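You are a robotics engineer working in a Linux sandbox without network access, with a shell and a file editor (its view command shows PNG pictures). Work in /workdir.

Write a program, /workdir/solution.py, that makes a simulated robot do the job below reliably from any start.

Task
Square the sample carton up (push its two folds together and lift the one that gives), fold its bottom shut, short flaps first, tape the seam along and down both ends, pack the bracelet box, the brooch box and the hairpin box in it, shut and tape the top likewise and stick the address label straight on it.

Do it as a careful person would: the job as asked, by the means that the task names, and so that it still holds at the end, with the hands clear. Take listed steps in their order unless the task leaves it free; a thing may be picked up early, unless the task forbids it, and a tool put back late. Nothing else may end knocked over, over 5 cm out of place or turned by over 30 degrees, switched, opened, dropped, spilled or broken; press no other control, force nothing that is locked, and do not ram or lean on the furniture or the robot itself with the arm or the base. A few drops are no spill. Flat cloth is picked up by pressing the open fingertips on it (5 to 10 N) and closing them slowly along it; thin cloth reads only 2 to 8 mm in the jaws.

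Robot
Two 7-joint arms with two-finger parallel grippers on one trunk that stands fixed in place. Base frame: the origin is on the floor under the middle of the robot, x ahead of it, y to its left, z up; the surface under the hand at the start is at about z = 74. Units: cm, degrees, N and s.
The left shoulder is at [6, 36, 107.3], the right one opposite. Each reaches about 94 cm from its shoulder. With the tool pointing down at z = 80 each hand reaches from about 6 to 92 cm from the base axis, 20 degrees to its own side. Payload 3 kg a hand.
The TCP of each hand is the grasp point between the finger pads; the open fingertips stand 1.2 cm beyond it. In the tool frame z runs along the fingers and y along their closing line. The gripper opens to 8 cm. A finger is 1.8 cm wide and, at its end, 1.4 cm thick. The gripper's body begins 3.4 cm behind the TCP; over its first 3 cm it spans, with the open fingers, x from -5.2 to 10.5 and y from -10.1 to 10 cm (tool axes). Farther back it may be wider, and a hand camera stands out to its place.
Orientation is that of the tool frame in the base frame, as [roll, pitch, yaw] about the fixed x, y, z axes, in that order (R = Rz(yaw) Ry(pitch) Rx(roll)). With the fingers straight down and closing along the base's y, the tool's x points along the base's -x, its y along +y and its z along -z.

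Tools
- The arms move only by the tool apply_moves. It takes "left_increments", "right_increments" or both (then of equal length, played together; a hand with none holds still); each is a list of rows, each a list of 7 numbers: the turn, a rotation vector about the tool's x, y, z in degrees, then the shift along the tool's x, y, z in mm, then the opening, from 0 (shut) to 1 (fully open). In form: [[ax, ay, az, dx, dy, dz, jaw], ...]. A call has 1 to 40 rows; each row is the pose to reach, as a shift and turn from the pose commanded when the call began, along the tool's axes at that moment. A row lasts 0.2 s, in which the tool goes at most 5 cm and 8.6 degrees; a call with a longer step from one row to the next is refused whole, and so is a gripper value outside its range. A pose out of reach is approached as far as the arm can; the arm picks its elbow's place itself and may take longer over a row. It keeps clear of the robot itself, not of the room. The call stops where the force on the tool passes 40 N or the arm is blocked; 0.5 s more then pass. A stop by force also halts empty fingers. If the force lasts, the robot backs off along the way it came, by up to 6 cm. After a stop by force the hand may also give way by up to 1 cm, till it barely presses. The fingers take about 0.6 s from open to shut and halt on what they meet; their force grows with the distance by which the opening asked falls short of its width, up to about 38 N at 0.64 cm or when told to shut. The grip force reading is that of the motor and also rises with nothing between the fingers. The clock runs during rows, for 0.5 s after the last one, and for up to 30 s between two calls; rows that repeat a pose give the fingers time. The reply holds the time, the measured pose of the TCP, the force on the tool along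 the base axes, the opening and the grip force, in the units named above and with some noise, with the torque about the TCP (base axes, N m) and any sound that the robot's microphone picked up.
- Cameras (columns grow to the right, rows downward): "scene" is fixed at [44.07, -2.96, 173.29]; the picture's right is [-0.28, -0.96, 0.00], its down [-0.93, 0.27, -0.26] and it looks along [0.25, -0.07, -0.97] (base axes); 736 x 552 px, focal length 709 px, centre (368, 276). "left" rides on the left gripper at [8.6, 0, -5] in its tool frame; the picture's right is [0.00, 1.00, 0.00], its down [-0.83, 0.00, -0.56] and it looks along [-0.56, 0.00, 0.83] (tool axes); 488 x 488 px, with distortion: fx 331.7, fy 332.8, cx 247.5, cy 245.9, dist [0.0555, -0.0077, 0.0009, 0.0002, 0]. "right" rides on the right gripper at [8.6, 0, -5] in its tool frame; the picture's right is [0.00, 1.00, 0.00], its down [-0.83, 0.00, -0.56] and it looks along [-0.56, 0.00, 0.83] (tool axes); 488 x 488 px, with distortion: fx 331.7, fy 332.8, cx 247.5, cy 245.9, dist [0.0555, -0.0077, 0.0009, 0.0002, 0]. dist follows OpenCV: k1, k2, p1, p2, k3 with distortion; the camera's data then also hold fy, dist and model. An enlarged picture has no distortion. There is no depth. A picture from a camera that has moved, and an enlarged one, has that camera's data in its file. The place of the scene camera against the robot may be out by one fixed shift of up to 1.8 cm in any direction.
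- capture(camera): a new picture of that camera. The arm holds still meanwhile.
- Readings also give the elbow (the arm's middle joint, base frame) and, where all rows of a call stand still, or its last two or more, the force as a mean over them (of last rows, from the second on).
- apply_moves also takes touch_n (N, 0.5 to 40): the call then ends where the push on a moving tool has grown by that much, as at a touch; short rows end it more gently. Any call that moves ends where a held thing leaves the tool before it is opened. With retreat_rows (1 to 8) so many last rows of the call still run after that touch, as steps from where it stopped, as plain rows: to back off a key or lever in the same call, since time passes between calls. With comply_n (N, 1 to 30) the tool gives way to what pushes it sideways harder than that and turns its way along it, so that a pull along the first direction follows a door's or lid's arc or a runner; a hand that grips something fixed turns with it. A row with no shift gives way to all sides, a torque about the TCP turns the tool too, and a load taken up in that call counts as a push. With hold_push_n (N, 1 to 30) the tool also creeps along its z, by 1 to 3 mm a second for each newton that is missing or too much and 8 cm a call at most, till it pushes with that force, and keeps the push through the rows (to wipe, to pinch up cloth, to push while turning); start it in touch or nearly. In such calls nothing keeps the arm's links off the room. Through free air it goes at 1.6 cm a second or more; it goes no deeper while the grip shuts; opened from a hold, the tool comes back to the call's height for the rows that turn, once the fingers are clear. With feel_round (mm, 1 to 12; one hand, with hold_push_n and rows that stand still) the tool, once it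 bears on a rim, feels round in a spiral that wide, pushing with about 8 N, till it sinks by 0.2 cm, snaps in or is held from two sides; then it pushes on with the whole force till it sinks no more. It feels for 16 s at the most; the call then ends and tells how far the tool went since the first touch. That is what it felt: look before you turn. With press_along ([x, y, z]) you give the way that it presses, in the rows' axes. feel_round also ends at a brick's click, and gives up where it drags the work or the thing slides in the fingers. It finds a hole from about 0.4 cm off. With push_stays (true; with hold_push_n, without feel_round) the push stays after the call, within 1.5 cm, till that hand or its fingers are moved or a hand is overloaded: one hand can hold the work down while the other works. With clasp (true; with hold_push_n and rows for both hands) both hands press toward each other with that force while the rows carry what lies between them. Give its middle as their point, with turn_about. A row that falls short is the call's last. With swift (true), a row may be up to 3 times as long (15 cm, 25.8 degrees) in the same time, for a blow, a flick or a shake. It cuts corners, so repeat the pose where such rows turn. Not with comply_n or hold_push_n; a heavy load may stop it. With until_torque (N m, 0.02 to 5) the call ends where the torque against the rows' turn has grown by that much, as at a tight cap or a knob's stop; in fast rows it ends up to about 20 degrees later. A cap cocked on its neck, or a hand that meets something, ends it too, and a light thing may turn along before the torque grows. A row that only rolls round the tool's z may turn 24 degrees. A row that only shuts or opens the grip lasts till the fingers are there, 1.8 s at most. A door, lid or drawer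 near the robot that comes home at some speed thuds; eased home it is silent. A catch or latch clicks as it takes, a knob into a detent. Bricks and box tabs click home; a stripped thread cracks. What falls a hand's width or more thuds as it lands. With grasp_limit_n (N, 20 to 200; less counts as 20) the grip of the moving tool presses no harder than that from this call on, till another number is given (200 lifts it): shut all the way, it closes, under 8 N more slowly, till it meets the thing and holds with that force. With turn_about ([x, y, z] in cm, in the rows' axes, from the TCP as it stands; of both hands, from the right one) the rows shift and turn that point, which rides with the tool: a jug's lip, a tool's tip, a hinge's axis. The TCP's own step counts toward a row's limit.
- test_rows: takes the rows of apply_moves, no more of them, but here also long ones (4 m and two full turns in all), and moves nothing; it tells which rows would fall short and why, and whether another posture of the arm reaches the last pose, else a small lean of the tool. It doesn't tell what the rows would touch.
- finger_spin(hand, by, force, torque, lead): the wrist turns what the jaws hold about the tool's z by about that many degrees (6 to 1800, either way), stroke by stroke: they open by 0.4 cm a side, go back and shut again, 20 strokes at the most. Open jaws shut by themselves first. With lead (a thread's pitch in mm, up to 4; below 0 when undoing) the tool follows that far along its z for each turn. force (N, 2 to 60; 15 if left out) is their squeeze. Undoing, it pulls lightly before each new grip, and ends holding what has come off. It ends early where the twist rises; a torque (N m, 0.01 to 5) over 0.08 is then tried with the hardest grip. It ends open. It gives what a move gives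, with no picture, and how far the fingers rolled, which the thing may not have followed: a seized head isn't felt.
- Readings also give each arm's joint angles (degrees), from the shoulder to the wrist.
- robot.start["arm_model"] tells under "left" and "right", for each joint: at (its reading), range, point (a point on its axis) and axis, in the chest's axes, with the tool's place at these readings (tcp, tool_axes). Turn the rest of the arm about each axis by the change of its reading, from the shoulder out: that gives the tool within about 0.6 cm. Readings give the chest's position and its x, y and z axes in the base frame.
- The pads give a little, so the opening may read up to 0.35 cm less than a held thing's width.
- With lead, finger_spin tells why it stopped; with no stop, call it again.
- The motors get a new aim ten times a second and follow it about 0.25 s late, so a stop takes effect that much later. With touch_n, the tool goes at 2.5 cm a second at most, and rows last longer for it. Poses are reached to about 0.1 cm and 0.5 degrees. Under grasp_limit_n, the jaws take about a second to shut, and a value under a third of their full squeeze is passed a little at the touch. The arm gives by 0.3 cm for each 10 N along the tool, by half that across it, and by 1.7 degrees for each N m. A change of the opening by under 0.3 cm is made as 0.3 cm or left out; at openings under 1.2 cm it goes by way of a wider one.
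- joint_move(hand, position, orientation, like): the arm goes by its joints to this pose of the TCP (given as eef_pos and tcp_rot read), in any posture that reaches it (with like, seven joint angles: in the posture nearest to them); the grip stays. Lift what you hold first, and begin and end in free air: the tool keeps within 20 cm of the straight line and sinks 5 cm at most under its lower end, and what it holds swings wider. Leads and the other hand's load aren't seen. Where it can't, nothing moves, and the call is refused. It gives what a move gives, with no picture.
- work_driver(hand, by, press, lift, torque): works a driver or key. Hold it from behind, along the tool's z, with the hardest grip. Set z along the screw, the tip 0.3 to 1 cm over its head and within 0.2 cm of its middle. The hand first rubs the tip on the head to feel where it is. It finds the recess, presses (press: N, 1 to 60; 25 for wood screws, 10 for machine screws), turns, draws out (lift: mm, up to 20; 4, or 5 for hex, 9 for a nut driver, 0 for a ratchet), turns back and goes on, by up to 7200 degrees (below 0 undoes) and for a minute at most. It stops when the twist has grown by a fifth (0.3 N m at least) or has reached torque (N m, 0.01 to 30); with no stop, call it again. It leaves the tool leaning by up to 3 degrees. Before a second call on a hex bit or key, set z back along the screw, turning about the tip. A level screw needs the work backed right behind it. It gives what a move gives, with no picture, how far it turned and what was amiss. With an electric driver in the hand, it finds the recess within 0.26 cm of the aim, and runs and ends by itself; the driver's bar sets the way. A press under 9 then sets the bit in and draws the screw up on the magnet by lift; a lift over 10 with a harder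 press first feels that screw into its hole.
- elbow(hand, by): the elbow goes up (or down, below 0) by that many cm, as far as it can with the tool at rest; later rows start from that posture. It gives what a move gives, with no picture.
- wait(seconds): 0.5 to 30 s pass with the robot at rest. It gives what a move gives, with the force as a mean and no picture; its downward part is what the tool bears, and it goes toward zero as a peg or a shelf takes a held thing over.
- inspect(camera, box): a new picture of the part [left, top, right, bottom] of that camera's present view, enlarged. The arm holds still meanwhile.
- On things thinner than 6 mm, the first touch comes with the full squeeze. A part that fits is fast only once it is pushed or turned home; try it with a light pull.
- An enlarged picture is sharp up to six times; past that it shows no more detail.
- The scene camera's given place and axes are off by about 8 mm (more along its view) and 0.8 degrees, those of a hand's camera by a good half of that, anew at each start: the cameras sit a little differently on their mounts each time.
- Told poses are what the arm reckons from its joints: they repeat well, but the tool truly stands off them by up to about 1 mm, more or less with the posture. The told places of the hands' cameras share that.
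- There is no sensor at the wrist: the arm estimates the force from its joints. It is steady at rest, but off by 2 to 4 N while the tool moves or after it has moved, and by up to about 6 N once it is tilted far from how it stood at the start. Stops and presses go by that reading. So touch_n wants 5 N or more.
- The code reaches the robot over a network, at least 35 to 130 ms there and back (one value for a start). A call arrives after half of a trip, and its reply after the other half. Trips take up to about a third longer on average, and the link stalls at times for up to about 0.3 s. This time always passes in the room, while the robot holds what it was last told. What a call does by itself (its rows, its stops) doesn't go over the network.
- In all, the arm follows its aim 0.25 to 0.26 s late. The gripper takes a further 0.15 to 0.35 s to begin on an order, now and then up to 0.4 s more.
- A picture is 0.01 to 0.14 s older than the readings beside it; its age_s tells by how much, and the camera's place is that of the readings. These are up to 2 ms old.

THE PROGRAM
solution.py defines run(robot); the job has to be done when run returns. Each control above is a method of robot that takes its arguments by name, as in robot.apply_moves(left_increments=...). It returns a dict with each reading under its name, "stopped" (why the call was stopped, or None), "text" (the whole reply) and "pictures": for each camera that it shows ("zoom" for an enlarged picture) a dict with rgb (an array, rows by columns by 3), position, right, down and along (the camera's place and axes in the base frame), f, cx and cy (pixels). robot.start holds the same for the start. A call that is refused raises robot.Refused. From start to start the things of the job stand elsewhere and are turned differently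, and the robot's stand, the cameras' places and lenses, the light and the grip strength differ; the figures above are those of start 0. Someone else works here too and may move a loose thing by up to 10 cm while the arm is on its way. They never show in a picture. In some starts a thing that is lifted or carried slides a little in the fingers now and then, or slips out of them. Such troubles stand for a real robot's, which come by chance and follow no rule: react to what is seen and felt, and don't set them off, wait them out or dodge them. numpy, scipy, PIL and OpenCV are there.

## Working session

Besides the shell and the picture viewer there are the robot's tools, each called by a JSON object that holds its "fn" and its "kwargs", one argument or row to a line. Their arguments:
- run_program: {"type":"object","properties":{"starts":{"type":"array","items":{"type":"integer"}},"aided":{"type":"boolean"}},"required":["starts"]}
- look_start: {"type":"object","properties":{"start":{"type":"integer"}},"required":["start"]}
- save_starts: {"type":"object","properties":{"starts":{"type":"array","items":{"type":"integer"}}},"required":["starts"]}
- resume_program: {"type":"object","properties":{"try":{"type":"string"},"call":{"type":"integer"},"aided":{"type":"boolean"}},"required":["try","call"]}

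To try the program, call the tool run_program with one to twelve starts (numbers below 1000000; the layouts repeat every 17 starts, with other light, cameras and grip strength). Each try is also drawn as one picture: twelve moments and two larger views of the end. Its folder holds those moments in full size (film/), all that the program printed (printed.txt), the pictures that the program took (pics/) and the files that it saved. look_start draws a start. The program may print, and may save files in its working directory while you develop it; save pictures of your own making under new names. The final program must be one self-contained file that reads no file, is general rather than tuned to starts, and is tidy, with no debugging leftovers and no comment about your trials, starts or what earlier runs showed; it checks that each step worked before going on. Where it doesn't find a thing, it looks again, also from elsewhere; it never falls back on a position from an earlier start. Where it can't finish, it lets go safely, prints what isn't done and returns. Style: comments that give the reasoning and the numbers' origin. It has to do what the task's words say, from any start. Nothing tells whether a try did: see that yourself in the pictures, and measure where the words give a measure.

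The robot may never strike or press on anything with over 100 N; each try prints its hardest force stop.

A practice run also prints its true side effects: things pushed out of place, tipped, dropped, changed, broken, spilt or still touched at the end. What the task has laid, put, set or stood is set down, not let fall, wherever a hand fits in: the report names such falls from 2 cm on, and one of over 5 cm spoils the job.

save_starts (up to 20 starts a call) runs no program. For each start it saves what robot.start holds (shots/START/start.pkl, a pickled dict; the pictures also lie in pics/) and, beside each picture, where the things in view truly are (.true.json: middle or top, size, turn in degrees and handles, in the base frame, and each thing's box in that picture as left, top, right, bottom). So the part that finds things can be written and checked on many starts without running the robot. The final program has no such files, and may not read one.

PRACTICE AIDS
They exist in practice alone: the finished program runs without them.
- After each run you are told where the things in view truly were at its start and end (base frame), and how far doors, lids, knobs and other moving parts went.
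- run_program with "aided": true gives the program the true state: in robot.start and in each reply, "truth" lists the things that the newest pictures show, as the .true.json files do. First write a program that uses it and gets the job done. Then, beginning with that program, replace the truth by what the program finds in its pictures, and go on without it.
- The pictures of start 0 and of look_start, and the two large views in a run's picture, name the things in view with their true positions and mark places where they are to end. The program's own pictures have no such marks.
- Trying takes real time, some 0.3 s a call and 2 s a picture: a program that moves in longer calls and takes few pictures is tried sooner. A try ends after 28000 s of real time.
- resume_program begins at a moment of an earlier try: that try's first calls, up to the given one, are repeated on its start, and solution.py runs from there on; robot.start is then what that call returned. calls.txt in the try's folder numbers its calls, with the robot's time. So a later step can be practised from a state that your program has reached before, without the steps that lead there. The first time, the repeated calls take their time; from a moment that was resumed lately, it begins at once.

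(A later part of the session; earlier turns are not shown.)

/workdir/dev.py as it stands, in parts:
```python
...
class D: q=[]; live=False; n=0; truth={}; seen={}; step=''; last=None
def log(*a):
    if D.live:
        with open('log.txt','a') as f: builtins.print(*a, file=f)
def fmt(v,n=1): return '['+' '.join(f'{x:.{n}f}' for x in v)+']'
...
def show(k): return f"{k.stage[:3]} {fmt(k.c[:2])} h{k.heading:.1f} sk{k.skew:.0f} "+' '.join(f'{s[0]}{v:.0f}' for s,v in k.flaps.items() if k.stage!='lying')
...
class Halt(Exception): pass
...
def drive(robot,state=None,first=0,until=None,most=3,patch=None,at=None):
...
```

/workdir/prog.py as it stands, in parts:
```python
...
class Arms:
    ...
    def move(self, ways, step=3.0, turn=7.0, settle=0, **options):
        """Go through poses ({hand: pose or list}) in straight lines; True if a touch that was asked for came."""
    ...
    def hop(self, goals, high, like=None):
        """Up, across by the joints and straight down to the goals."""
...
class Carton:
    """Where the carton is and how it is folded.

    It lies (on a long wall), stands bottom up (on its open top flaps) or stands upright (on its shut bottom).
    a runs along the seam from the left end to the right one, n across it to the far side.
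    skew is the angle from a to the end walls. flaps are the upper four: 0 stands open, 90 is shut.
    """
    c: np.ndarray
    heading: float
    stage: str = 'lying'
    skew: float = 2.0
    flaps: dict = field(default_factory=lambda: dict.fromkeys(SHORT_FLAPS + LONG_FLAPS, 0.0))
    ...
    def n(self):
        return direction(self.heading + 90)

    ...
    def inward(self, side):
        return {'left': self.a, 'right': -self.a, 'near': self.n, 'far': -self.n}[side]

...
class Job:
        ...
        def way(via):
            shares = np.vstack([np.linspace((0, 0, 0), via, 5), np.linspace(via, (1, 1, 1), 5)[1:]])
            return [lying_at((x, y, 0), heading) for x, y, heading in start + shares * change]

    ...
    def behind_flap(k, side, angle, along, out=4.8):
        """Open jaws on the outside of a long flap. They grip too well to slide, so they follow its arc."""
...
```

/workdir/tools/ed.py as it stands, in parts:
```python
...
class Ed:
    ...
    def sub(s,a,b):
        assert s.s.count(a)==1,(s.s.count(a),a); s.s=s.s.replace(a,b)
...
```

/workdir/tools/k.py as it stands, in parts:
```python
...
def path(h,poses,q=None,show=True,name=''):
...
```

```bash
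cd /workdir; cat tools/vis.py tools/t_cal.py tools/t_either.py tools/dry.py | cut -c1-220; grep -n "STEP" runs/104_start126/log.txt | head -30; awk '/STEP 15 /,/SETBACK/' runs/104_start126/log.txt | cut -c1-200
```

```text
import sys,os,pickle,glob,time; sys.path.insert(0,'/workdir')
import dev
from prog import *
import prog as P
from builtins import print
fmt=dev.fmt
def load(f,eyes):
    d=pickle.load(open(f,'rb')); vs=[]
    for p in d['pictures']:
        p['rgb']=cv2.imdecode(p['png'],1); vs.append(P.View(p,p['hand'],Pose(*p['tool']),eyes.cameras[p['hand']]))
    d['views']=vs; return d
ALIAS={'069_start4':'067_start4','070_start4':'067_start4','073_start4':'067_start4'}
def eyes_for(run,fresh=False):
    run=ALIAS.get(run,run)
    while os.path.exists(f'/workdir/runs/{run}/parent'): run=open(f'/workdir/runs/{run}/parent').read()
    e=P.Eyes(None); f=f'/workdir/runs/{run}/cameras.pk'
    d=load(glob.glob(f'/workdir/runs/{run}/looks/*_survey.pkl')[0],e)
    if os.path.exists(f) and not fresh: [e.cameras[h].__dict__.update(c.__dict__) for h,c in pickle.load(open(f,'rb')).items()]
    else: e.calibrate(d['views']); pickle.dump(e.cameras,open(f,'wb'))
    e.find_table(d['views']); return e,d
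def sheet(ims,cols,name='m1',scale=1):
    ims=[np.clip(i,0,255).astype(np.uint8) for i in ims]; h=max(i.shape[0] for i in ims); w=max(i.shape[1] for i in ims)
    ims=[cv2.copyMakeBorder(i,0,h-i.shape[0],0,w-i.shape[1],cv2.BORDER_CONSTANT) for i in ims]
    while len(ims)%cols: ims.append(ims[0]*0)
    m=np.vstack([np.hstack(ims[i:i+cols]) for i in range(0,len(ims),cols)])
    cv2.imwrite(f'/workdir/view/{name}.jpg',cv2.resize(m,None,fx=scale,fy=scale,interpolation=cv2.INTER_AREA)[...,::-1],[1,90])

def draw(v,shape,colour=(0,255,255),im=None,s=2):
    im=cv2.resize(np.clip(v.rgb*1.2,0,255).astype(np.uint8),None,fx=s,fy=s,interpolation=cv2.INTER_CUBIC) if im is None else im
    a,b=shape.strokes(); ok=~shape.hides((a+b)/2,v.pose.p)
    for p in v.project((a+b)[ok]/2): cv2.circle(im,tuple(np.round(((p+.5)*s-.5)*8).astype(int).clip(-99999,99999).tolist()),10,colour,-1,cv2.LINE_AA,3)
    return im
import sys; sys.path.insert(0,'/workdir/tools')
from vis import *
for f in sorted(glob.glob('runs/*/looks/*_survey.pkl'))[int(sys.argv[1])::2]:
    run=f.split('/')[1]; e=P.Eyes(None); d=load(f,e); vs=d['views']; print(run,end=' ')
    try: e.calibrate(vs)
    except Snag as s: print(s); continue
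    old=pickle.load(open(f'runs/{run}/cameras.pk','rb')) if os.path.exists(f'runs/{run}/cameras.pk') else e.cameras
    e.find_table(vs)
    print(*[f"{fmt(e.cameras[h].wood,2)} dw{fmt(e.cameras[h].wood-old[h].wood,2)} d{angle_between(e.cameras[h].mount.R,old[h].mount.R):.2f}" for h in HANDS], fmt(e.table.min_bound,0),fmt(e.table.max_bound,0))
import sys; sys.path.insert(0,'/workdir/tools')
from vis import *
fs=open('view/stocks.txt').read().split()+[f for f in sorted(glob.glob('runs/100*/looks/*stock*')) if not f.split('/')[-1].startswith('00')][::2]; cache={}
def support(vs,g):
    o=Overlay(vs,lambda v:GUN.at(g),np.zeros(1),0.08); return o.scores(np.zeros((1,1)))[0,0]/o.length
for i in range(len(fs))[int(sys.argv[1])::2]:
    f=fs[i]; run=f.split('/')[1]
    if run not in cache: cache[run]=eyes_for(run,fresh=True)[0]
    e=cache[run]; d=load(f,e); vs=d['views']; t=d['true']; e.find_table(vs); o=''
    if t is None: continue
    for s in (lambda:e.gun(vs),lambda:e.fallen_gun(vs)):
        try: q=s(); o+=f' | {np.linalg.norm(q.p-t.p):.1f} {angle_between(q.R,t.R):.0f} s{support(vs,q):.2f}'
        except Snag: o+=f' | UNSEEN e{dev.D.last.edges:.2f}'
    print(i,run,fmt(t.p,0),dev.rpy(t),o,flush=True)
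"""kinematic dry run: python3 tools/dry.py starts [first last] [-v]"""
import sys,os,pickle,inspect; sys.path.insert(0,'/workdir'); sys.path.insert(0,'/workdir/tools')
os.makedirs('/tmp/dry',exist_ok=True); os.chdir('/tmp/dry')
import kin, lay2, dev
from prog import *
import prog as P
from builtins import print
fmt=dev.fmt
P.Arms.call=dev._call
START=pickle.load(open('/workdir/shots/0/start.pkl','rb'))
A={h:kin.Arm(START,h) for h in HANDS}
def track(a,q,pt,Rt,it=2,gain=0.02,w=20,lam=1.0):
    mid=(a.lo+a.hi)/2; half=(a.hi-a.lo)/2
    for k in range(it):
        pc,Rc,pts,axs=a.fk(q); e=np.r_[pt-pc,w*Rotation.from_matrix(Rt@Rc.T).as_rotvec()]
        J=np.vstack([np.cross(axs,pc-pts).T,w*axs.T]); Jp=J.T@np.linalg.inv(J@J.T+lam*np.eye(6))
        u=(q-mid)/half
        dq=Jp@e+(np.eye(7)-np.linalg.pinv(J)@J)@(-gain*u**3*(k<2)); dq*=min(1,0.4/(np.abs(dq).max()+1e-9))
        q=np.clip(q+np.degrees(dq),a.lo,a.hi)
    pc,Rc,_,_=a.fk(q)
    return q,np.linalg.norm(pt-pc)+angle_between(Rc,Rt)/3
def solve(h,p,R,like):
    a=A[h]; best=None; rs=np.random.RandomState(0); like=np.array(like,float)
    for t in range(8):
        q=np.clip(like+(rs.randn(7)*40 if t else 0),a.lo,a.hi); q,e=track(a,q,p,R,40,0)
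        if e<0.3:
            for k in range(25):
                pc,Rc,pts,axs=a.fk(q); J=np.vstack([np.cross(axs,pc-pts).T,20*axs.T])
                q2,e2=track(a,np.clip(q+(np.eye(7)-np.linalg.pinv(J)@J)@(like-q)*0.4,a.lo,a.hi),p,R,3,0)
                if e2<0.3 and np.linalg.norm(q2-like)<np.linalg.norm(q-like)-0.05: q=q2
                else: break
            if best is None or np.linalg.norm(q-like)<np.linalg.norm(best-like): best=q
            if np.linalg.norm(best-like)<110: break
    return best
def skeleton(h,q):
    p,R,pts,_=A[h].fk(q); t=np.linspace(0,1,7)[:,None]
    c=[(pts[3]+t*(pts[5]-pts[3]),6),(pts[5]+t*(pts[6]-pts[5]),6),(pts[6]+t*(p-13*R[:,2]-pts[6]),4.5),(p-6.5*R[:,2]+(t*2-1)*8*R[:,1],2.8),(p-5*R[:,2]+(t*12.5-3.5)*R[:,0],2)]
    return np.vstack([x for x,_ in c]),np.concatenate([[r]*7 for _,r in c])
def apart(q):
    (a,ra),(b,rb)=skeleton('left',q['left']),skeleton('right',q['right'])
    return (np.linalg.norm(a[:,None]-b[None],axis=2)-ra[:,None]-rb[None]).min()
class Fake:
    class Refused(Exception): pass
    def __init__(s,n,verbose):
        st=pickle.load(open(f'/workdir/shots/{n}/start.pkl','rb')); s.v=verbose
        s.q={h:np.array(st[h+'_joint angles']) for h in HANDS}; s.g={h:8. for h in HANDS}
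        s.cmd={h:Pose(*A[h].fk(s.q[h])[:2]) for h in HANDS}; s.start=s.reply(); s.notes=[]; s.job=None
    def reply(s,stopped=None):
        r=dict(text='',stopped=stopped,pictures=dict(left=None,right=None,scene=None))
        for h in HANDS:
            p,R,_,_=A[h].fk(s.q[h])
            if np.linalg.norm(p-s.cmd[h].p)<1: p,R=s.cmd[h].p,s.cmd[h].R
            r.update({h+'_eef_pos':p,h+'_tcp_rot':Rotation.from_matrix(R).as_euler('xyz',degrees=True),h+'_gripper_width':s.g[h],h+'_ft_force':[0,0,0],h+'_joint angles':s.q[h],h+'_grip_force':0})
        return r
    def where(s):
        fs=[f for f in inspect.stack(0) if f.filename.endswith('prog.py') and isinstance(f.frame.f_locals.get('self'),P.Job)]
        return fs[0]
    def note(s,h,e,m,d,q,kind,low=99):
        w=s.where(); bad=e>0.4 or m<5 or d<1 or low<2
        if bad or s.v: print(f"  {'!' if bad else ' '} {w.function}:{w.lineno} {kind} {h[0].upper()} {fmt(s.cmd[h].p,0)} err{e:.1f} m{m:.0f} apart{d:.0f} low{low:.0f} q{fmt(q,0)}")
    def low(s,h):
        a,r=skeleton(h,s.q[h]); a,r=a[:21],r[:21]
        lo=(a[:,2]-r).min()-TABLE
        for b in (s.job.blocks_for_dry() if s.job else []):
            q=np.abs((a-b[0].p)@b[0].R)-np.asarray(b[1])/2; lo=min(lo,(np.linalg.norm(np.maximum(q,0),axis=1)-r).min())
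        return lo
    def apply_moves(s,left_increments=None,right_increments=None,**o):
        rows={h:r for h,r in (('left',left_increments),('right',right_increments)) if r}; base=dict(s.cmd); W={h:[0,99,None,99] for h in rows}; d=99
        for i in range(len(next(iter(rows.values())))):
            for h,r in rows.items():
                t=base[h]@Pose(vec(*r[i][3:6])/10,Rotation.from_rotvec(r[i][:3],degrees=True).as_matrix())
                assert np.linalg.norm(t.p-s.cmd[h].p)<5.01 and angle_between(t.R,s.cmd[h].R)<8.61
                s.q[h],e=track(A[h],s.q[h],t.p,t.R,4); s.cmd[h]=t; s.g[h]=r[i][6]*8; m=A[h].margin(s.q[h])
                W[h][0]=max(W[h][0],e); W[h][3]=min(W[h][3],s.low(h))
                if m<W[h][1]: W[h][1:3]=m,s.q[h]
            d=min(d,apart(s.q))
        for h in rows:
            s.note(h,W[h][0],W[h][1],d,W[h][2] if W[h][1]<5 else s.q[h],'a',W[h][3])
            if W[h][0]>0.9:
                q=solve(h,s.cmd[h].p,s.cmd[h].R,s.q[h])
                if q is not None: s.q[h]=q
            if s.g[h]<0.01:
                w=s.where(); n=w.frame.f_locals.get('name')
                s.g[h]=BOXES[n][1] if n in BOXES else 2.2 if 'gun' in w.function or 'tape' in w.function else 0.3
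        return s.reply('as was asked' if 'touch_n' in o and s.where().function=='open_tube' else None)
    def joint_move(s,hand,position,orientation,like):
        t=Pose(vec(*position),Rotation.from_euler('xyz',orientation,degrees=True).as_matrix()); q=solve(hand,t.p,t.R,like)
        if q is None:
            w=s.where(); print(f'  ! {w.function}:{w.lineno} {hand} NO IK {fmt(t.p)} spare {Arms.spare_reach(hand,t):.1f}'); raise s.Refused('no way')
        s.q[hand]=q; s.cmd[hand]=t; s.note(hand,0,A[hand].margin(q),apart(s.q)-2,q,'j',s.low(hand)); return s.reply()
    def wait(s,seconds): return s.reply()
    def capture(s,camera): return s.reply()
class DryEyes(dev.TrueEyes):
    def look(s,*h): return [None]*len(h)
    def calibrate(s,p): pass
    def gun(s,p,g=None): return dev.true_gun()
    def label(s,p,g=None): return dev.true_label()
    def box(s,name,p,g=None): return g or dev.true_box(name)
    def carton(s,p,g,loose=()): return g
    def held_box(s,*a): pass
    def packed_box(s,*a): pass
    def stuck_label(s,*a): pass
    def held_gun(s,*a): return Pose(vec(3.3,0,0),P.tool(X,23.4,X))
def blocks_for_dry(j):
    b=[]
    if j.label: b.append(j.feeder_block())
    b+=[(p,BOXES[n]) for n,p in j.boxes.items()]
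    k=j.carton
    if k and k.stage!='lying' and k.skew>80:
        b.append((lying_at(k.c+(TABLE+k.rim)/2*Z,k.heading),vec(LONG,WIDE,k.rim-TABLE)))
    return b
P.Job.blocks_for_dry=blocks_for_dry
def dry(n,first=0,last=99,verbose=False,patch=None):
    r=Fake(n,False); dev.setup(r); T=lay2.truth(n)
    if 'blue tape gun' not in T: T['blue tape gun']=dict(centre=[65,-58,77],yaw=0)
    dev.note(dict(truth=list(T.values()))); job=P.Job(r); job.eyes=DryEyes(job.arms); r.job=job
    for i,(name,step) in enumerate(job.steps()):
        if i>last: break
        if 0<i<first: continue
        r.v=verbose and i>=first
        if i==first and first>1: job.carton=Carton(job.work_place,job.SEAM,'bottom up' if i<10 else 'upright',90) if i>5 else replace(job.carton,c=job.flat_place,heading=-90,skew=20 if i==4 else 2) if i<5 else Carton(job
        if i==first and patch: patch(job)
        if r.v: print(' STEP',i,name)
        try: step()
        except (Snag,r.Refused) as e: print('  FAIL',i,name,e); return
    return job
def best_like(h,poses,n=5,tries=40):
    a=A[h]; rs=np.random.RandomState(1); out=[]
    for t in range(tries):
        q,e=track(a,rs.uniform(a.lo*0.7,a.hi*0.7),poses[0].p,poses[0].R,60,0.02)
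        if e>0.3: continue
        q0=q.copy(); m=99; E=0; last=poses[0]; el=200; s6=99
        for g in poses[1:]:
            c=max(1,int(max(np.linalg.norm(g.p-last.p)/2,angle_between(g.R,last.R)/4))); rv=rotvec(last.R.T@g.R)
            for i in range(1,c+1):
                q,e=track(a,q,last.p+(g.p-last.p)*i/c,last.R@Rotation.from_rotvec(rv*i/c,degrees=True).as_matrix(),3); m=min(m,a.margin(q)); E=max(E,e); el=min(el,a.fk(q)[2][3][2])
            last=g
        out.append((min(m,30)-10*E+0.1*el,m,E,el,q0,q))
    for o in sorted(out,key=lambda o:-o[0])[:n]: print(f'  m{o[1]:.0f} err{o[2]:.1f} elbow{o[3]:.0f}',fmt(o[4],0),'->',fmt(o[5],0))
if __name__=='__main__':
    a=[x for x in sys.argv[1:] if x!='-v']
    for n in eval(f'[{a[0]}]'):
        print('start',n); j=dry(n,*map(int,a[1:]),verbose='-v' in sys.argv)
14:STEP 0 clear_workplace call 13
42:STEP 1 clear_workplace call 37
60:STEP 2 drag_flat call 52
85:STEP 3 open_tube call 74
105:STEP 4 stand_tube call 95
125:STEP 5 square_up call 111
152:STEP 6 crease_short_flaps call 136
166:STEP 7 tape_seam call 150
252:STEP 8 check_tape call 214
258:STEP 9 turn_over call 220
272:STEP 10 spread_long_flaps call 233
285:STEP 11 pack call 245
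306:STEP 12 pack call 263
331:STEP 13 pack call 283
353:STEP 14 crease_short_flaps call 302
369:STEP 15 tape_seam call 318
407:STEP 16 crease_short_flaps call 352
438:STEP 17 crease_short_flaps call 387
468:STEP 18 crease_short_flaps call 421
499:STEP 19 crease_short_flaps call 456
530:STEP 20 crease_short_flaps call 491
561:STEP 21 crease_short_flaps call 526
STEP 15 tape_seam call 318
#319 j R[41.3 -28.8 101.7] F[1 1 0] w8.0 q[-5 -40 19 168 32 35 -42] el136 
#320 j L[67.4 -4.9 101.8] F[-0 -1 3] w8.0 q[19 50 19 52 3 89 -118] el122 
#321 a L[69.9 -6.6 83.5] F[-1 -0 1] w8.0 R[41.3 -28.8 83.2] F[0 -1 1] w8.0 
#322 a L[62.5 -10.2 89.1] F[4 1 1] w8.0 R[49.6 -24.5 88.2] F[-2 -2 -2] w8.0 in row 24 (left hand): the force on the tool passed its limit at 48 N (the readings are from after the
#  moved sample carton [60.7 -11.2 79.0] y-61 (#321) -> [59.1 -7.4 83.0] y-58 t93
#  moved bracelet box [54.2 -15.3 79.8] y-60 (#321) -> [51.6 -11.0 83.2] y-58 t9
#  moved brooch box [52.8 -17.2 76.4] y-136 (#321) -> [51.3 -13.7 80.0] y-136 t9
#  moved hairpin box [56.5 -13.3 76.2] y39 (#321) -> [54.9 -9.6 80.0] y41 t7
!! SETBACK #322 stopped in row 24 (left hand): the force on the tool passed its limit at 48 N (the readings are from after the stop); the commanded pose is  tape_seam:1812 shut_long_flaps:1622
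```

```bash
cd /workdir; for r in runs/10[034]_start*; do echo "== $r"; awk '/STEP .* crease_short/{c++} c>=2 && /carton upr/{print; f=1} f&&/STEP .* tape_seam/{g=1} g&&/^#[0-9]+ a L.*R\[/{n++; if(n>=2&&n<=3)print; if(n==3)exit} g&&/moved/{print}' $r/log.txt | cut -c1-150 | head -7; done 2>/dev/null | head -120
```

```text
== runs/100_start102
   carton upr [54.9 -13.0] h-58.5 sk93 l95 r96 n-76 f-73 err[0.1 0.0] 0.5 e0.45 c0.00 true 94 96
#296 a L[57.4 -11.4 85.7] F[3 -0 3] w8.0 R[55.2 -19.2 85.6] F[-2 -0 5] w8.0 
#297 a L[57.4 -11.4 85.4] F[0 -0 6] w8.0 R[55.2 -19.2 85.5] F[-2 -1 13] w8.0 
== runs/100_start105
   carton upr [56.5 -15.9] h-57.2 sk92 l-11 r-26 n-75 f-73 err[-0.0 -0.0] -0.2 e0.35 c0.00 true 93 81 93 -76 -74
   carton upr [56.5 -15.9] h-57.1 sk92 l-11 r-26 n-75 f-74 err[-0.0 -0.0] -0.1 e0.35 c0.00 true 93 81 93 -76 -74
   carton upr [56.5 -15.6] h-57.1 sk92 l94 r96 n-75 f-73 err[-0.0 0.0] -0.1 e0.49 c0.00 true 95 98
#390 a L[58.6 -13.8 86.2] F[-2 2 4] w7.9 R[57.0 -21.8 85.7] F[-4 1 8] w8.0 
#391 a L[58.6 -13.8 85.8] F[-2 2 4] w7.9 R[57.0 -21.8 85.4] F[-2 2 12] w8.0 
== runs/100_start106
   carton upr [56.2 -9.5] h-60.1 sk92 l95 r94 n-76 f-75 err[-0.1 -0.0] -0.1 e0.50 c0.00 true 96 95
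#417 a L[58.8 -8.0 85.7] F[4 -1 6] w8.0 R[56.4 -15.7 85.6] F[-2 -3 5] w8.0 
#418 a L[58.8 -8.0 85.5] F[2 0 11] w8.0 R[56.4 -15.7 85.5] F[-1 -3 11] w8.0 
== runs/100_start109
   carton upr [55.7 -14.6] h-58.4 sk93 l95 r95 n-74 f-72 err[-0.2 -0.0] -0.4 e0.49 c0.00 true 96 95
#315 a L[58.2 -13.1 85.7] F[2 3 2] w8.0 R[56.0 -20.8 85.6] F[-2 0 4] w8.0 
#316 a L[58.1 -13.1 85.4] F[0 3 7] w8.0 R[56.0 -20.8 85.4] F[-3 -0 10] w8.0 
== runs/100_start111
   carton upr [55.1 -14.2] h-59.1 sk93 l95 r94 n-74 f-72 err[-0.1 -0.1] -0.1 e0.51 c0.00 true 95 95
#294 a L[57.6 -12.7 85.7] F[3 0 4] w8.0 R[55.4 -20.4 85.7] F[-3 2 6] w8.0 
#295 a L[57.6 -12.7 85.4] F[1 3 8] w8.0 R[55.4 -20.4 85.4] F[-4 2 11] w8.0 
== runs/100_start112
== runs/100_start114
   carton upr [54.9 -14.8] h-59.8 sk93 l94 r97 n-74 f-71 err[-0.1 -0.0] 0.2 e0.50 c0.00 true 94 98
#373 a L[57.5 -13.3 85.7] F[1 1 3] w8.0 R[55.1 -21.0 85.7] F[1 0 4] w8.0 
#374 a L[57.5 -13.3 85.5] F[0 0 9] w8.0 R[55.1 -21.0 85.5] F[-0 0 9] w8.0 
== runs/100_start115
   carton upr [54.7 -15.5] h-59.0 sk93 l97 r94 n-74 f-73 err[0.1 0.1] -0.0 e0.47 c0.00 true 97 95
#327 a L[57.2 -14.0 85.5] F[0 -2 0] w8.0 R[55.1 -21.6 85.9] F[2 2 15] w8.0 
#  moved sample carton [61.0 -11.2 79.0] y-59 (#326) -> [52.8 -11.8 79.0] y-58 t90
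#  moved bracelet box [54.6 -15.5 79.8] y-59 (#326) -> [46.0 -16.1 79.7] y-57 t3
#  moved brooch box [53.2 -17.4 76.4] y45 (#326) -> [44.8 -18.2 76.4] y46 t3
#  moved hairpin box [56.8 -13.8 76.2] y-139 (#326) -> [48.4 -14.6 76.2] y-138 t0
#328 a L[57.2 -14.0 85.0] F[-1 -1 1] w8.0 R[55.1 -21.6 85.6] F[3 4 16] w8.0 
== runs/103_start131
   carton upr [56.6 -14.1] h-58.0 sk93 l95 r94 n-75 f-72 err[-0.1 -0.1] 0.0 e0.49 c0.00 true 96 95
#303 a L[59.1 -12.6 85.7] F[4 3 6] w8.0 R[57.0 -20.3 85.7] F[-2 -3 5] w8.0 
#304 a L[59.1 -12.6 85.5] F[4 3 8] w8.0 R[57.0 -20.3 85.4] F[-3 -2 11] w8.0 
== runs/103_start132
   carton upr [54.6 -14.9] h-59.7 sk93 l95 r95 n-74 f-74 err[-0.0 -0.0] 0.3 e0.50 c0.00 true 94 95
#339 a L[57.1 -13.5 85.7] F[2 0 6] w8.0 R[54.9 -21.1 85.7] F[0 -1 4] w7.9 
#340 a L[57.1 -13.5 85.4] F[-0 3 9] w8.0 R[54.8 -21.1 85.4] F[-0 -0 8] w7.9 
== runs/104_start119
   carton upr [54.4 -13.3] h-59.0 sk93 l94 r96 n-75 f-72 err[0.0 -0.0] -0.0 e0.48 c0.00 true 95 97
#303 a L[56.9 -11.8 85.8] F[1 3 6] w8.0 R[54.7 -19.5 85.6] F[-0 -3 6] w8.0 
#304 a L[56.9 -11.8 85.4] F[-0 5 10] w8.0 R[54.7 -19.5 85.5] F[-1 -3 12] w8.0 
== runs/104_start120
   carton upr [54.4 -15.3] h-59.3 sk93 l96 r94 n-74 f-73 err[-0.2 0.0] -0.3 e0.48 c0.00 true 96 95
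#376 a L[57.0 -13.8 85.7] F[4 0 1] w8.0 R[54.7 -21.5 85.7] F[-2 1 8] w8.0 
#377 a L[57.0 -13.8 85.4] F[1 3 4] w8.0 R[54.7 -21.5 85.4] F[-1 0 12] w8.0 
== runs/104_start121
   carton upr [54.8 -15.0] h-58.3 sk93 l95 r94 n-75 f-73 err[-0.2 -0.0] -0.3 e0.51 c0.00 true 96 95
#321 a L[57.4 -13.5 85.7] F[4 2 4] w8.0 R[55.2 -21.2 85.6] F[-5 -3 5] w8.0 
#322 a L[57.4 -13.5 85.4] F[2 1 6] w8.0 R[55.2 -21.2 85.3] F[-5 -2 9] w8.0 
== runs/104_start122
   carton upr [54.8 -15.6] h-58.6 sk93 l97 r94 n-74 f-72 err[0.1 -0.0] 0.4 e0.51 c0.00 true 97 94
#328 a L[57.4 -14.1 85.8] F[3 3 1] w8.0 R[55.2 -21.8 85.6] F[-2 -0 6] w8.0 
#329 a L[57.3 -14.1 85.5] F[1 4 5] w8.0 R[55.2 -21.8 85.5] F[-3 -1 11] w8.0 
== runs/104_start123
== runs/104_start124
   carton upr [55.8 -12.8] h-58.6 sk93 l96 r94 n-74 f-72 err[0.0 0.0] 0.4 e0.50 c0.00 true 97 95
#313 a L[58.4 -11.3 85.7] F[3 1 6] w8.0 R[56.1 -19.0 85.7] F[-3 -3 5] w8.0 
#314 a L[58.4 -11.3 85.5] F[2 0 9] w8.0 R[56.2 -19.0 85.5] F[-4 -2 10] w8.0 
== runs/104_start125
   carton upr [55.3 -14.8] h-59.8 sk93 l99 r96 n-74 f-73 err[0.1 -0.0] 0.2 e0.49 c0.00 true 99 97
#313 a L[57.9 -13.3 85.7] F[2 1 4] w8.0 R[55.5 -21.1 85.7] F[-2 -2 5] w8.0 
#314 a L[57.9 -13.3 85.5] F[1 0 11] w8.0 R[55.5 -21.0 85.5] F[-2 -2 10] w8.0 
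== runs/104_start126
   carton upr [54.2 -15.3] h-60.8 sk93 l93 r96 n-75 f-73 err[0.1 0.0] 0.2 e0.49 c0.00 true 93 97
#322 a L[62.5 -10.2 89.1] F[4 1 1] w8.0 R[49.6 -24.5 88.2] F[-2 -2 -2] w8.0 in row 24 (left hand): the force on the tool passed its limit at 48 N (the
#  moved sample carton [60.7 -11.2 79.0] y-61 (#321) -> [59.1 -7.4 83.0] y-58 t93
#  moved bracelet box [54.2 -15.3 79.8] y-60 (#321) -> [51.6 -11.0 83.2] y-58 t9
#  moved brooch box [52.8 -17.2 76.4] y-136 (#321) -> [51.3 -13.7 80.0] y-136 t9
#  moved hairpin box [56.5 -13.3 76.2] y39 (#321) -> [54.9 -9.6 80.0] y41 t7
#  moved sample carton [59.4 -7.4 82.4] y-58 (#324) -> [62.4 -8.8 79.0] y-61 t90
== runs/104_start127
   carton upr [55.8 -14.3] h-59.2 sk93 l93 r95 n-75 f-72 err[-0.2 0.0] -0.2 e0.43 c0.00 true 94 96
#346 a L[58.4 -12.8 85.7] F[2 2 8] w8.0 R[56.0 -20.6 85.7] F[-0 -0 3] w8.0 
#347 a L[58.4 -12.8 85.5] F[4 -1 6] w8.0 R[56.0 -20.6 85.5] F[-1 0 8] w8.0 
== runs/104_start128
   carton upr [54.7 -14.5] h-58.6 sk93 l93 r98 n-73 f-72 err[0.1 0.1] 0.4 e0.49 c0.00 true 94 99
#292 a L[57.5 -12.8 85.5] F[9 3 -3] w8.0 R[55.0 -20.8 85.6] F[-6 -2 9] w8.0 
#  moved sample carton [61.0 -10.2 79.0] y-59 (#291) -> [54.3 -9.7 80.9] y-58 t97
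#  moved bracelet box [54.5 -14.6 79.8] y-59 (#291) -> [44.0 -11.0 80.2] y-45 t8
#293 a L[57.6 -12.7 85.1] F[12 3 -3] w8.0 R[54.9 -20.9 85.2] F[-7 -2 11] w8.0 
== runs/104_start129
   carton upr [53.5 -16.3] h-60.5 sk92 l97 r94 n-76 f-73 err[0.0 -0.0] 0.5 e0.49 c0.00 true 97 96
#343 a L[56.2 -14.8 85.7] F[0 -2 4] w8.0 R[53.7 -22.4 85.6] F[-1 -0 2] w8.0 
#344 a L[56.2 -14.8 85.5] F[-1 1 9] w8.0 R[53.7 -22.5 85.5] F[0 -0 9] w8.0 
== runs/104_start130
   carton upr [55.2 -15.0] h-58.0 sk93 l96 r94 n-73 f-73 err[-0.1 -0.0] -0.0 e0.53 c0.00 true 97 95
#381 a L[57.7 -13.5 85.7] F[1 2 1] w8.0 R[55.6 -21.1 85.7] F[-1 -1 3] w8.0 
#382 a L[57.7 -13.5 85.4] F[0 3 4] w8.0 R[55.6 -21.1 85.4] F[-1 0 9] w8.0 
```

```bash
cd /workdir; cat > exp.py <<'EOF'
import sys; sys.path.insert(0,'/workdir')
import dev
from prog import *
from dev import log, D, fmt
def state(tag=''):
    t=D.truth; k=t['sample carton']
    log('   ',tag,fmt(k['centre']),'y',k['yaw'],'t',k['tilt'],*[f"{n[0]}{t[n+' top flap']['now']:.0f}" for n in ('back','front','left','right') if n+' top flap' in t],'brac',fmt(t['bracelet box']['centre']),t['bracelet box']['tilt'])
def fold(job):
    arms,k=job.arms,job.carton
    log(dev.show(k)); state()
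    sides={'right':'near','left':'far'}
    at=lambda hand,angle: job.behind_flap(k,sides[hand],angle,5.5 if hand=='right' else 0)
    ways={hand:[at(hand,a) for a in np.linspace(k.flaps[side]-5,90,13)] for hand,side in sides.items()}
    arms.hop({hand: way[0]+(-2.5*k.inward(sides[hand])) for hand,way in ways.items()},k.rim+18)
    for i in range(8):
        arms.move({h:w[i] for h,w in ways.items()},step=0.8,settle=2); state(f'{np.linspace(k.flaps["near"]-5,90,13)[i]:.0f}')
def go(robot,state,first,f):
    def patch(job):
        try: f(job)
        except Exception as e: log('!! EXC',repr(e)[:200])
        raise dev.Halt()
    try: dev.drive(robot,state=state,first=first,patch=patch)
    except dev.Halt: pass
EOF
cat > solution.py <<'EOF'
import sys; sys.path.insert(0,'/workdir')
import exp
def run(robot): exp.go(robot,'104_start126',15,exp.fold)
EOF
python3 -c "import exp"
```

```text
(no output)
```

{"fn": "resume_program", "kwargs": {
  "try": "104_start126",
  "call": 318,
  "aided": true
}}

```text
start 126: the program ran to its end; ended at 743 s after 11 calls; force stops 0; side effects: sample carton back top is still touched; sample carton front top is still touched; picture: runs/105_start126/film.png
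truly, at the start (base frame, cm): bracelet box middle [76.1, 2.2, 75.6], turned -4.0 degrees; sample carton inside top [72.1, -25.5, 81.8], turned -102.0 degrees; brooch box middle [81.3, 18.9, 75.8], turned 95.0 degrees; hairpin box middle [53.8, -6.1, 75.5], turned -114.0 degrees; address label middle [89.1, 1.3, 81.5], turned -115.0 degrees; sample carton back bottom flap middle [64.5, -39.2, 75.1], turned to 0.0 degrees (shut 90.0, open 0.0); sample carton front bottom flap middle [67.7, -24.6, 74.2], turned to 0.0 degrees (shut 90.0, open 0.0); sample carton left bottom flap middle [68.9, -21.2, 74.8], turned to 0.0 degrees (shut 90.0, open 0.0); sample carton back wall middle [72.9, -41.1, 75.1], turned to 178.0 degrees (shut 90.0, open 0.0); sample carton left wall middle [76.9, -23.0, 74.8], turned to 2.0 degrees (shut 90.0, open 0.0); label feeder middle [91.5, 0.2, 77.7], turned -115.0 degrees; sample carton back top flap middle [81.4, -42.9, 75.1], turned to 0.0 degrees (shut 90.0, open 0.0); sample carton front top flap middle [84.6, -28.3, 74.2], turned to 0.0 degrees (shut 90.0, open 0.0); sample carton left top flap middle [85.0, -24.8, 74.8], turned to 0.0 degrees (shut 90.0, open 0.0); blue tape gun middle [73.5, -59.8, 76.9], turned 5.0 degrees
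truly, at the end (base frame, cm): bracelet box middle [54.1, -15.1, 79.8], turned -60.0 degrees; brooch box middle [52.6, -16.9, 76.4], turned -138.0 degrees; hairpin box middle [56.5, -13.1, 76.2], turned 39.0 degrees; address label middle [89.1, 1.3, 81.5], turned -115.0 degrees; sample carton front top flap middle [59.5, -11.6, 87.4], turned to 18.9 degrees (shut 90.0, open 0.0); sample carton back top flap middle [48.6, -18.5, 87.4], turned to 19.0 degrees (shut 90.0, open 0.0); sample carton right top flap middle [57.6, -21.6, 83.0], turned to 96.3 degrees (shut 90.0, open 0.0); sample carton back wall middle [47.6, -19.1, 79.0], turned to 92.5 degrees (shut 90.0, open 0.0); sample carton left top flap middle [50.6, -8.6, 83.2], turned to 92.5 degrees (shut 90.0, open 0.0); sample carton right wall middle [59.6, -24.8, 79.0], turned to 87.5 degrees (shut 90.0, open 0.0); sample carton front bottom flap middle [57.3, -12.9, 74.2], turned to 90.3 degrees (shut 90.0, open 0.0); sample carton back bottom flap middle [50.9, -17.2, 74.2], turned to 90.3 degrees (shut 90.0, open 0.0); sample carton right bottom flap middle [57.6, -21.5, 74.6], turned to 90.0 degrees (shut 90.0, open 0.0); sample carton left wall middle [48.5, -5.3, 79.0], turned to 87.5 degrees (shut 90.0, open 0.0); label feeder middle [91.5, 0.2, 77.7], turned -115.0 degrees
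truly, parts that move: sample carton back bottom flap turns from 90 (shut) to 0 (open) degrees: 0 at the start, -6.9 to 90.7 on the way, 90.3 at the end; sample carton front bottom flap turns from 90 (shut) to 0 (open) degrees: 0 at the start, -0.3 to 90.6 on the way, 90.3 at the end; sample carton left bottom flap turns from 90 (shut) to 0 (open) degrees: 0 at the start, 0 to 146.3 on the way, 90 at the end; sample carton back wall turns from 90 (shut) to 0 (open) degrees: 178 at the start, 72.2 to 178 on the way, 92.5 at the end; sample carton left wall turns from 90 (shut) to 0 (open) degrees: 2 at the start, 2 to 107.8 on the way, 87.5 at the end; sample carton back top flap turns from 90 (shut) to 0 (open) degrees: 0 at the start, -145.6 to 19 on the way, 19 at the end; sample carton front top flap turns from 90 (shut) to 0 (open) degrees: 0 at the start, -141.6 to 18.9 on the way, 18.9 at the end; sample carton left top flap turns from 90 (shut) to 0 (open) degrees: 0 at the start, -1 to 152.4 on the way, 92.5 at the end
```

```bash
cd /workdir; cat runs/105_start126/log.txt | cut -c1-170
```

```text
upr [54.2 -15.3] h-60.8 sk93 l93 r96 n-75 f-73
     [60.6 -11.2 79.0] y -60.0 t 90 b-76 f-74 l93 r97 brac [54.1 -15.3 79.8] 3
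#319 j R[41.3 -28.9 101.7] F[2 1 1] w8.0 q[-5 -40 19 168 33 35 -42] el136 
#320 j L[67.4 -4.9 101.8] F[0 -2 1] w8.0 q[20 50 18 52 4 89 -119] el122 
#321 a L[69.8 -6.5 83.4] F[1 -1 2] w8.0 R[41.3 -28.9 83.2] F[1 1 1] w8.0 
#322 a L[67.7 -7.8 83.4] F[2 -0 2] w8.0 R[43.5 -27.6 83.1] F[2 -0 -0] w8.0 
    -80 [60.6 -11.2 79.0] y -60.0 t 90 b-76 f-74 l93 r97 brac [54.1 -15.3 79.8] 3
#323 a L[67.2 -8.1 85.1] F[1 -0 0] w8.0 R[43.9 -27.3 84.9] F[1 -1 -0] w8.0 
    -66 [60.6 -11.2 79.0] y -60.0 t 90 b-63 f-63 l93 r96 brac [54.1 -15.3 79.8] 3
#324 a L[66.4 -8.5 86.7] F[2 -1 0] w8.0 R[44.7 -26.9 86.5] F[-1 -1 -0] w8.0 
    -52 [60.6 -11.2 79.0] y -61.0 t 90 b-50 f-50 l93 r96 brac [54.1 -15.3 79.8] 3
#325 a L[65.2 -9.1 88.0] F[2 -1 2] w8.0 R[45.8 -26.3 87.8] F[-0 -1 -1] w8.0 
    -38 [60.6 -11.3 79.0] y -61.0 t 90 b-36 f-37 l93 r96 brac [54.1 -15.4 79.8] 3
#326 a L[63.8 -9.9 88.9] F[1 -1 2] w8.0 R[47.2 -25.5 88.8] F[-0 -2 0] w8.0 
    -23 [60.5 -11.3 79.0] y -61.0 t 90 b-22 f-24 l93 r96 brac [54.0 -15.4 79.8] 3
#327 a L[62.9 -10.5 89.2] F[3 -0 1] w8.0 R[48.2 -25.0 89.1] F[-2 -2 -1] w8.0 
    -9 [60.6 -11.0 79.0] y -61.0 t 90 b-10 f-10 l93 r96 brac [54.1 -15.1 79.8] 3
#328 a L[61.9 -11.0 89.2] F[2 0 2] w8.0 R[49.2 -24.4 89.2] F[-1 -1 0] w8.0 
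    5 [60.6 -11.0 79.0] y -61.0 t 90 b4 f5 l92 r96 brac [54.1 -15.1 79.8] 3
#329 a L[60.9 -11.6 89.0] F[3 0 2] w8.0 R[50.3 -23.9 89.0] F[-1 0 1] w8.0 
    19 [60.6 -11.0 79.0] y -60.0 t 90 b19 f19 l92 r96 brac [54.1 -15.1 79.8] 3
```

```bash
cd /workdir; cat >> exp.py <<'EOF'
def fold2(job,step=0.8,cuts=(13,),dn=0.0):
    arms,k=job.arms,job.carton
    k=replace(k,c=k.c+dn*k.n)
    sides={'right':'near','left':'far'}
    at=lambda hand,angle: job.behind_flap(k,sides[hand],angle,5.5 if hand=='right' else 0)
    ways={hand:[at(hand,a) for a in np.linspace(k.flaps[side]-5,90,13)] for hand,side in sides.items()}
    arms.hop({hand: way[0]+(-2.5*k.inward(sides[hand])) for hand,way in ways.items()},k.rim+18)
    for a,b in zip((0,)+cuts,cuts):
        try: arms.move({h:w[a:b] for h,w in ways.items()},step=step,settle=0 if b<13 else 2)
        finally: state(f'{np.linspace(k.flaps["near"]-5,90,13)[b-1]:.0f}')
EOF
cat > solution.py <<'EOF'
import sys; sys.path.insert(0,'/workdir')
import exp
def run(robot): exp.go(robot,'104_start126',15,lambda j:exp.fold2(j,cuts=(4,13)))
EOF
```

```text
(no output)
```

{"fn": "resume_program", "kwargs": {
  "try": "104_start126",
  "call": 318,
  "aided": true
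}}

```text
start 126: the program ran to its end; ended at 737 s after 5 calls; force stops 1, the hardest at 42 N; side effects: sample carton is still touched; sample carton back top is still touched; sample carton front top is still touched; picture: runs/106_start126/film.png
truly, at the start (base frame, cm): bracelet box middle [76.1, 2.2, 75.6], turned -4.0 degrees; sample carton inside top [72.1, -25.5, 81.8], turned -102.0 degrees; brooch box middle [81.3, 18.9, 75.8], turned 95.0 degrees; hairpin box middle [53.8, -6.1, 75.5], turned -114.0 degrees; address label middle [89.1, 1.3, 81.5], turned -115.0 degrees; sample carton back bottom flap middle [64.5, -39.2, 75.1], turned to 0.0 degrees (shut 90.0, open 0.0); sample carton front bottom flap middle [67.7, -24.6, 74.2], turned to 0.0 degrees (shut 90.0, open 0.0); sample carton left bottom flap middle [68.9, -21.2, 74.8], turned to 0.0 degrees (shut 90.0, open 0.0); sample carton back wall middle [72.9, -41.1, 75.1], turned to 178.0 degrees (shut 90.0, open 0.0); sample carton left wall middle [76.9, -23.0, 74.8], turned to 2.0 degrees (shut 90.0, open 0.0); label feeder middle [91.5, 0.2, 77.7], turned -115.0 degrees; sample carton back top flap middle [81.4, -42.9, 75.1], turned to 0.0 degrees (shut 90.0, open 0.0); sample carton front top flap middle [84.6, -28.3, 74.2], turned to 0.0 degrees (shut 90.0, open 0.0); sample carton left top flap middle [85.0, -24.8, 74.8], turned to 0.0 degrees (shut 90.0, open 0.0); blue tape gun middle [73.5, -59.8, 76.9], turned 5.0 degrees
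truly, at the end (base frame, cm): sample carton middle [59.1, -7.3, 82.9], turned -58.0 degrees; bracelet box middle [51.6, -11.3, 83.2], turned -57.0 degrees; brooch box middle [51.0, -13.9, 80.0], turned -134.0 degrees; hairpin box middle [54.9, -9.7, 79.9], turned 43.0 degrees; address label middle [89.1, 1.3, 81.5], turned -115.0 degrees; sample carton front top flap middle [59.5, -6.2, 91.3], turned to -19.6 degrees (shut 90.0, open 0.0); sample carton right top flap middle [56.3, -17.8, 87.3], turned to 96.1 degrees (shut 90.0, open 0.0); sample carton back top flap middle [45.0, -16.1, 90.8], turned to -13.7 degrees (shut 90.0, open 0.0); sample carton back wall middle [46.5, -16.1, 82.3], turned to 92.5 degrees (shut 90.0, open 0.0); sample carton right wall middle [58.7, -21.1, 83.6], turned to 87.5 degrees (shut 90.0, open 0.0); sample carton front bottom flap middle [56.3, -9.6, 78.0], turned to 90.3 degrees (shut 90.0, open 0.0); sample carton right bottom flap middle [57.0, -18.2, 78.8], turned to 90.0 degrees (shut 90.0, open 0.0); sample carton back bottom flap middle [50.1, -14.3, 77.7], turned to 90.3 degrees (shut 90.0, open 0.0); sample carton left top flap middle [48.6, -5.2, 86.2], turned to 92.3 degrees (shut 90.0, open 0.0); sample carton left bottom flap middle [49.3, -5.7, 77.5], turned to 90.0 degrees (shut 90.0, open 0.0); sample carton left wall middle [46.8, -2.3, 81.6], turned to 87.5 degrees (shut 90.0, open 0.0)
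truly, parts that move: sample carton back bottom flap turns from 90 (shut) to 0 (open) degrees: 0 at the start, 0 to 90.3 on the way, 90.3 at the end; sample carton front bottom flap turns from 90 (shut) to 0 (open) degrees: 0 at the start, 0 to 90.3 on the way, 90.3 at the end; sample carton left bottom flap turns from 90 (shut) to 0 (open) degrees: 0 at the start, 0 to 90 on the way, 90 at the end; sample carton back wall turns from 90 (shut) to 0 (open) degrees: 178 at the start, 92.5 to 178 on the way, 92.5 at the end; sample carton left wall turns from 90 (shut) to 0 (open) degrees: 2 at the start, 2 to 87.5 on the way, 87.5 at the end; sample carton back top flap turns from 90 (shut) to 0 (open) degrees: 0 at the start, -76 to 0 on the way, -13.7 at the end; sample carton front top flap turns from 90 (shut) to 0 (open) degrees: 0 at the start, -73.5 to 0 on the way, -19.6 at the end; sample carton left top flap turns from 90 (shut) to 0 (open) degrees: 0 at the start, 0 to 92.7 on the way, 92.3 at the end
```

```bash
cd /workdir; cat runs/106_start126/log.txt | cut -c1-170
```

```text
#319 j R[41.3 -28.9 101.8] F[2 1 0] w8.0 q[-6 -41 19 168 33 35 -42] el136 
#320 j L[67.4 -4.8 101.8] F[0 -2 1] w8.0 q[20 50 18 52 4 89 -118] el121 
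#321 a L[69.9 -6.6 83.5] F[-0 -1 3] w8.0 R[41.3 -28.9 83.2] F[0 0 1] w8.0 
#322 a L[65.2 -9.2 88.0] F[2 0 -0] w8.0 R[45.8 -26.3 87.9] F[-0 -1 -1] w8.0 
    -38 [60.6 -11.2 79.0] y -61.0 t 90 b-36 f-36 l93 r96 brac [54.1 -15.3 79.8] 3
#323 a L[62.6 -10.1 89.1] F[4 1 1] w8.0 R[49.7 -24.4 88.4] F[-2 -1 -1] w8.0 in row 11 (right hand): the force on the tool passed its limit at 42 N (the readings are from 
#  moved sample carton [60.6 -11.2 79.0] y-61 (#322) -> [59.1 -7.3 82.9] y-58 t92
#  moved bracelet box [54.1 -15.3 79.8] y-61 (#322) -> [51.6 -11.3 83.2] y-57 t8
#  moved brooch box [52.6 -17.1 76.4] y-138 (#322) -> [51.1 -13.9 79.9] y-134 t8
#  moved hairpin box [56.5 -13.3 76.2] y39 (#322) -> [54.9 -9.7 79.9] y43 t6
    90 [59.1 -7.3 82.9] y -58.0 t 92 b-14 f-20 l92 r96 brac [51.6 -11.3 83.2] 8
!! EXC Snag('stopped in row 11 (right hand): the force on the tool passed its limit at 42 N (the readings are from after the stop); the commanded pose is now the measured
```

View /workdir/runs/106_start126/film.png

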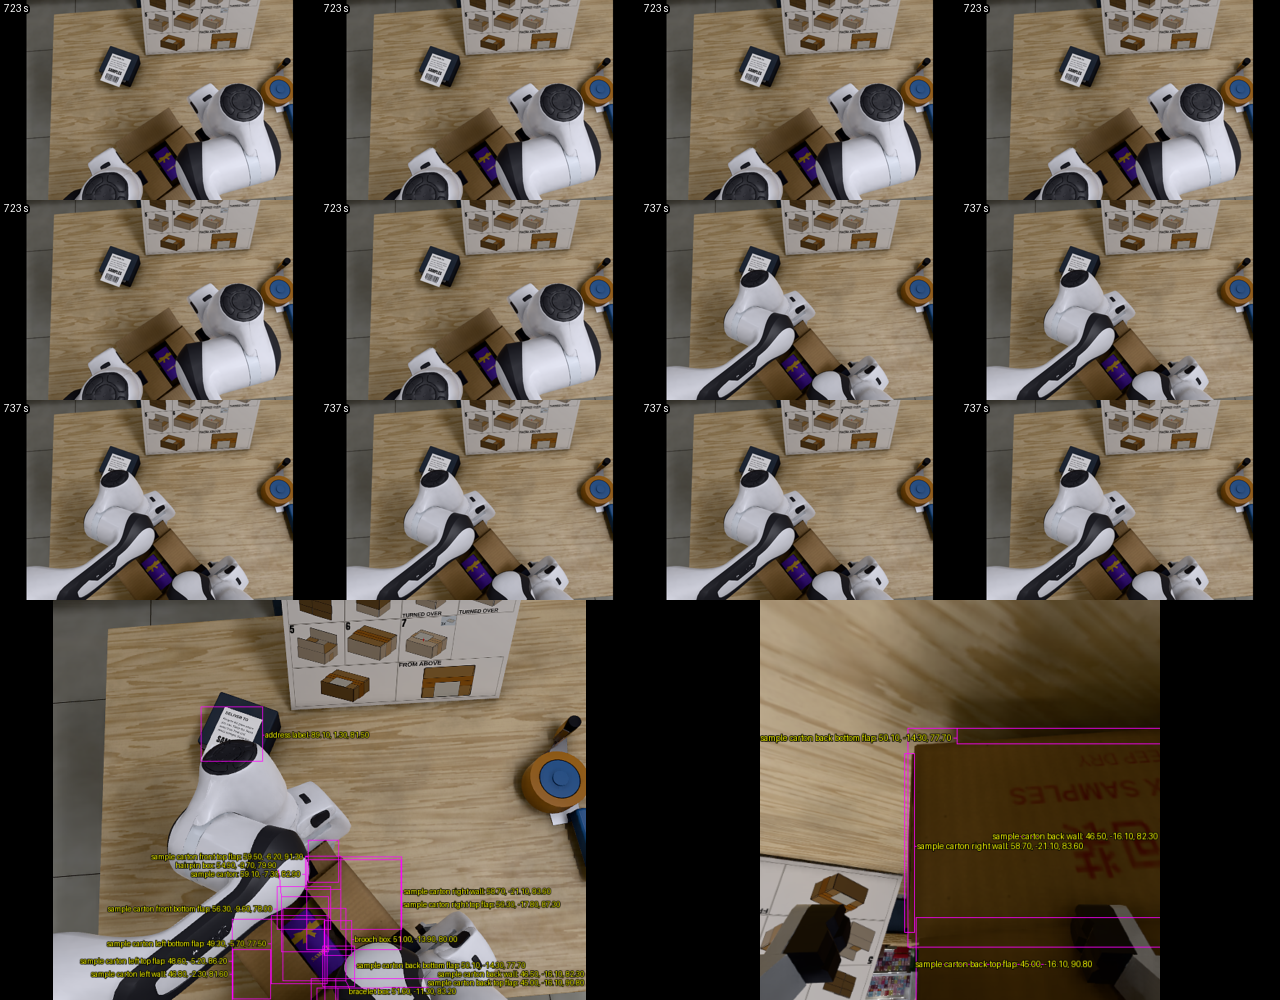

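```bash
cd /workdir; ls runs/106_start126/ runs/106_start126/film runs/106_start126/pics; cat runs/106_start126/calls.txt | tail -5 | cut -c1-300
```

```text
runs/106_start126/:
calls.txt
cameras.pk
film
film.png
log.txt
parent
pics
printed.txt
solution.py

runs/106_start126/film:
00_723s.png
01_723s.png
02_723s.png
03_723s.png
04_723s.png
05_723s.png
06_737s.png
07_737s.png
08_737s.png
09_737s.png
10_737s.png
11_737s.png

runs/106_start126/pics:
366_right.json
366_right.png
319 725.8 s joint_move
320 728.9 s joint_move
321 731.0 s apply_moves
322 734.1 s apply_moves
323 736.9 s apply_moves
```

```bash
cd /workdir; cat tools/ed.py; PYTHONPATH=tools python3 - <<'EOF'
from ed import Ed
with Ed('d_job') as f:
    f.sub('''        """Open jaws on the outside of a long flap. They grip too well to slide, so they follow its arc."""
        m = k.inward(side)
        lean = float(np.interp(angle, (-30, 0, 90), (20, 25, 38)))
''','''        """Open jaws on the outside of a long flap. They may grip too well to slide, so they follow its arc.

        While the flaps point outward the fingers stand nearly upright: leaning, they would wedge the carton up.
        """
        m = k.inward(side)
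        lean = float(np.interp(angle, (-10, 10, 90), (4, 25, 38)))
''')
EOF
cat > solution.py <<'EOF'
import sys; sys.path.insert(0,'/workdir')
import exp
def run(robot): exp.go(robot,'104_start126',15,lambda j:exp.fold2(j,cuts=(7,13),step=1.2))
EOF
python3 -c "import exp"
```

```text
"""tiny edit helper: with Ed('d_job') as f: f.sub(a,b)"""
class Ed:
    def __init__(s,n): s.p=n if '/' in n else f'/workdir/src/{n}.py'; s.s=open(s.p).read()
    def __enter__(s): return s
    def __exit__(s,t,*a):
        if t is None: open(s.p,'w').write(s.s)
    def sub(s,a,b):
        assert s.s.count(a)==1,(s.s.count(a),a); s.s=s.s.replace(a,b)
    def span(s,a,b,new):
        assert s.s.count(a)==1,(s.s.count(a),a); i=s.s.index(a); j=s.s.index(b,i) if b else len(s.s); s.s=s.s[:i]+new+s.s[j:]
```

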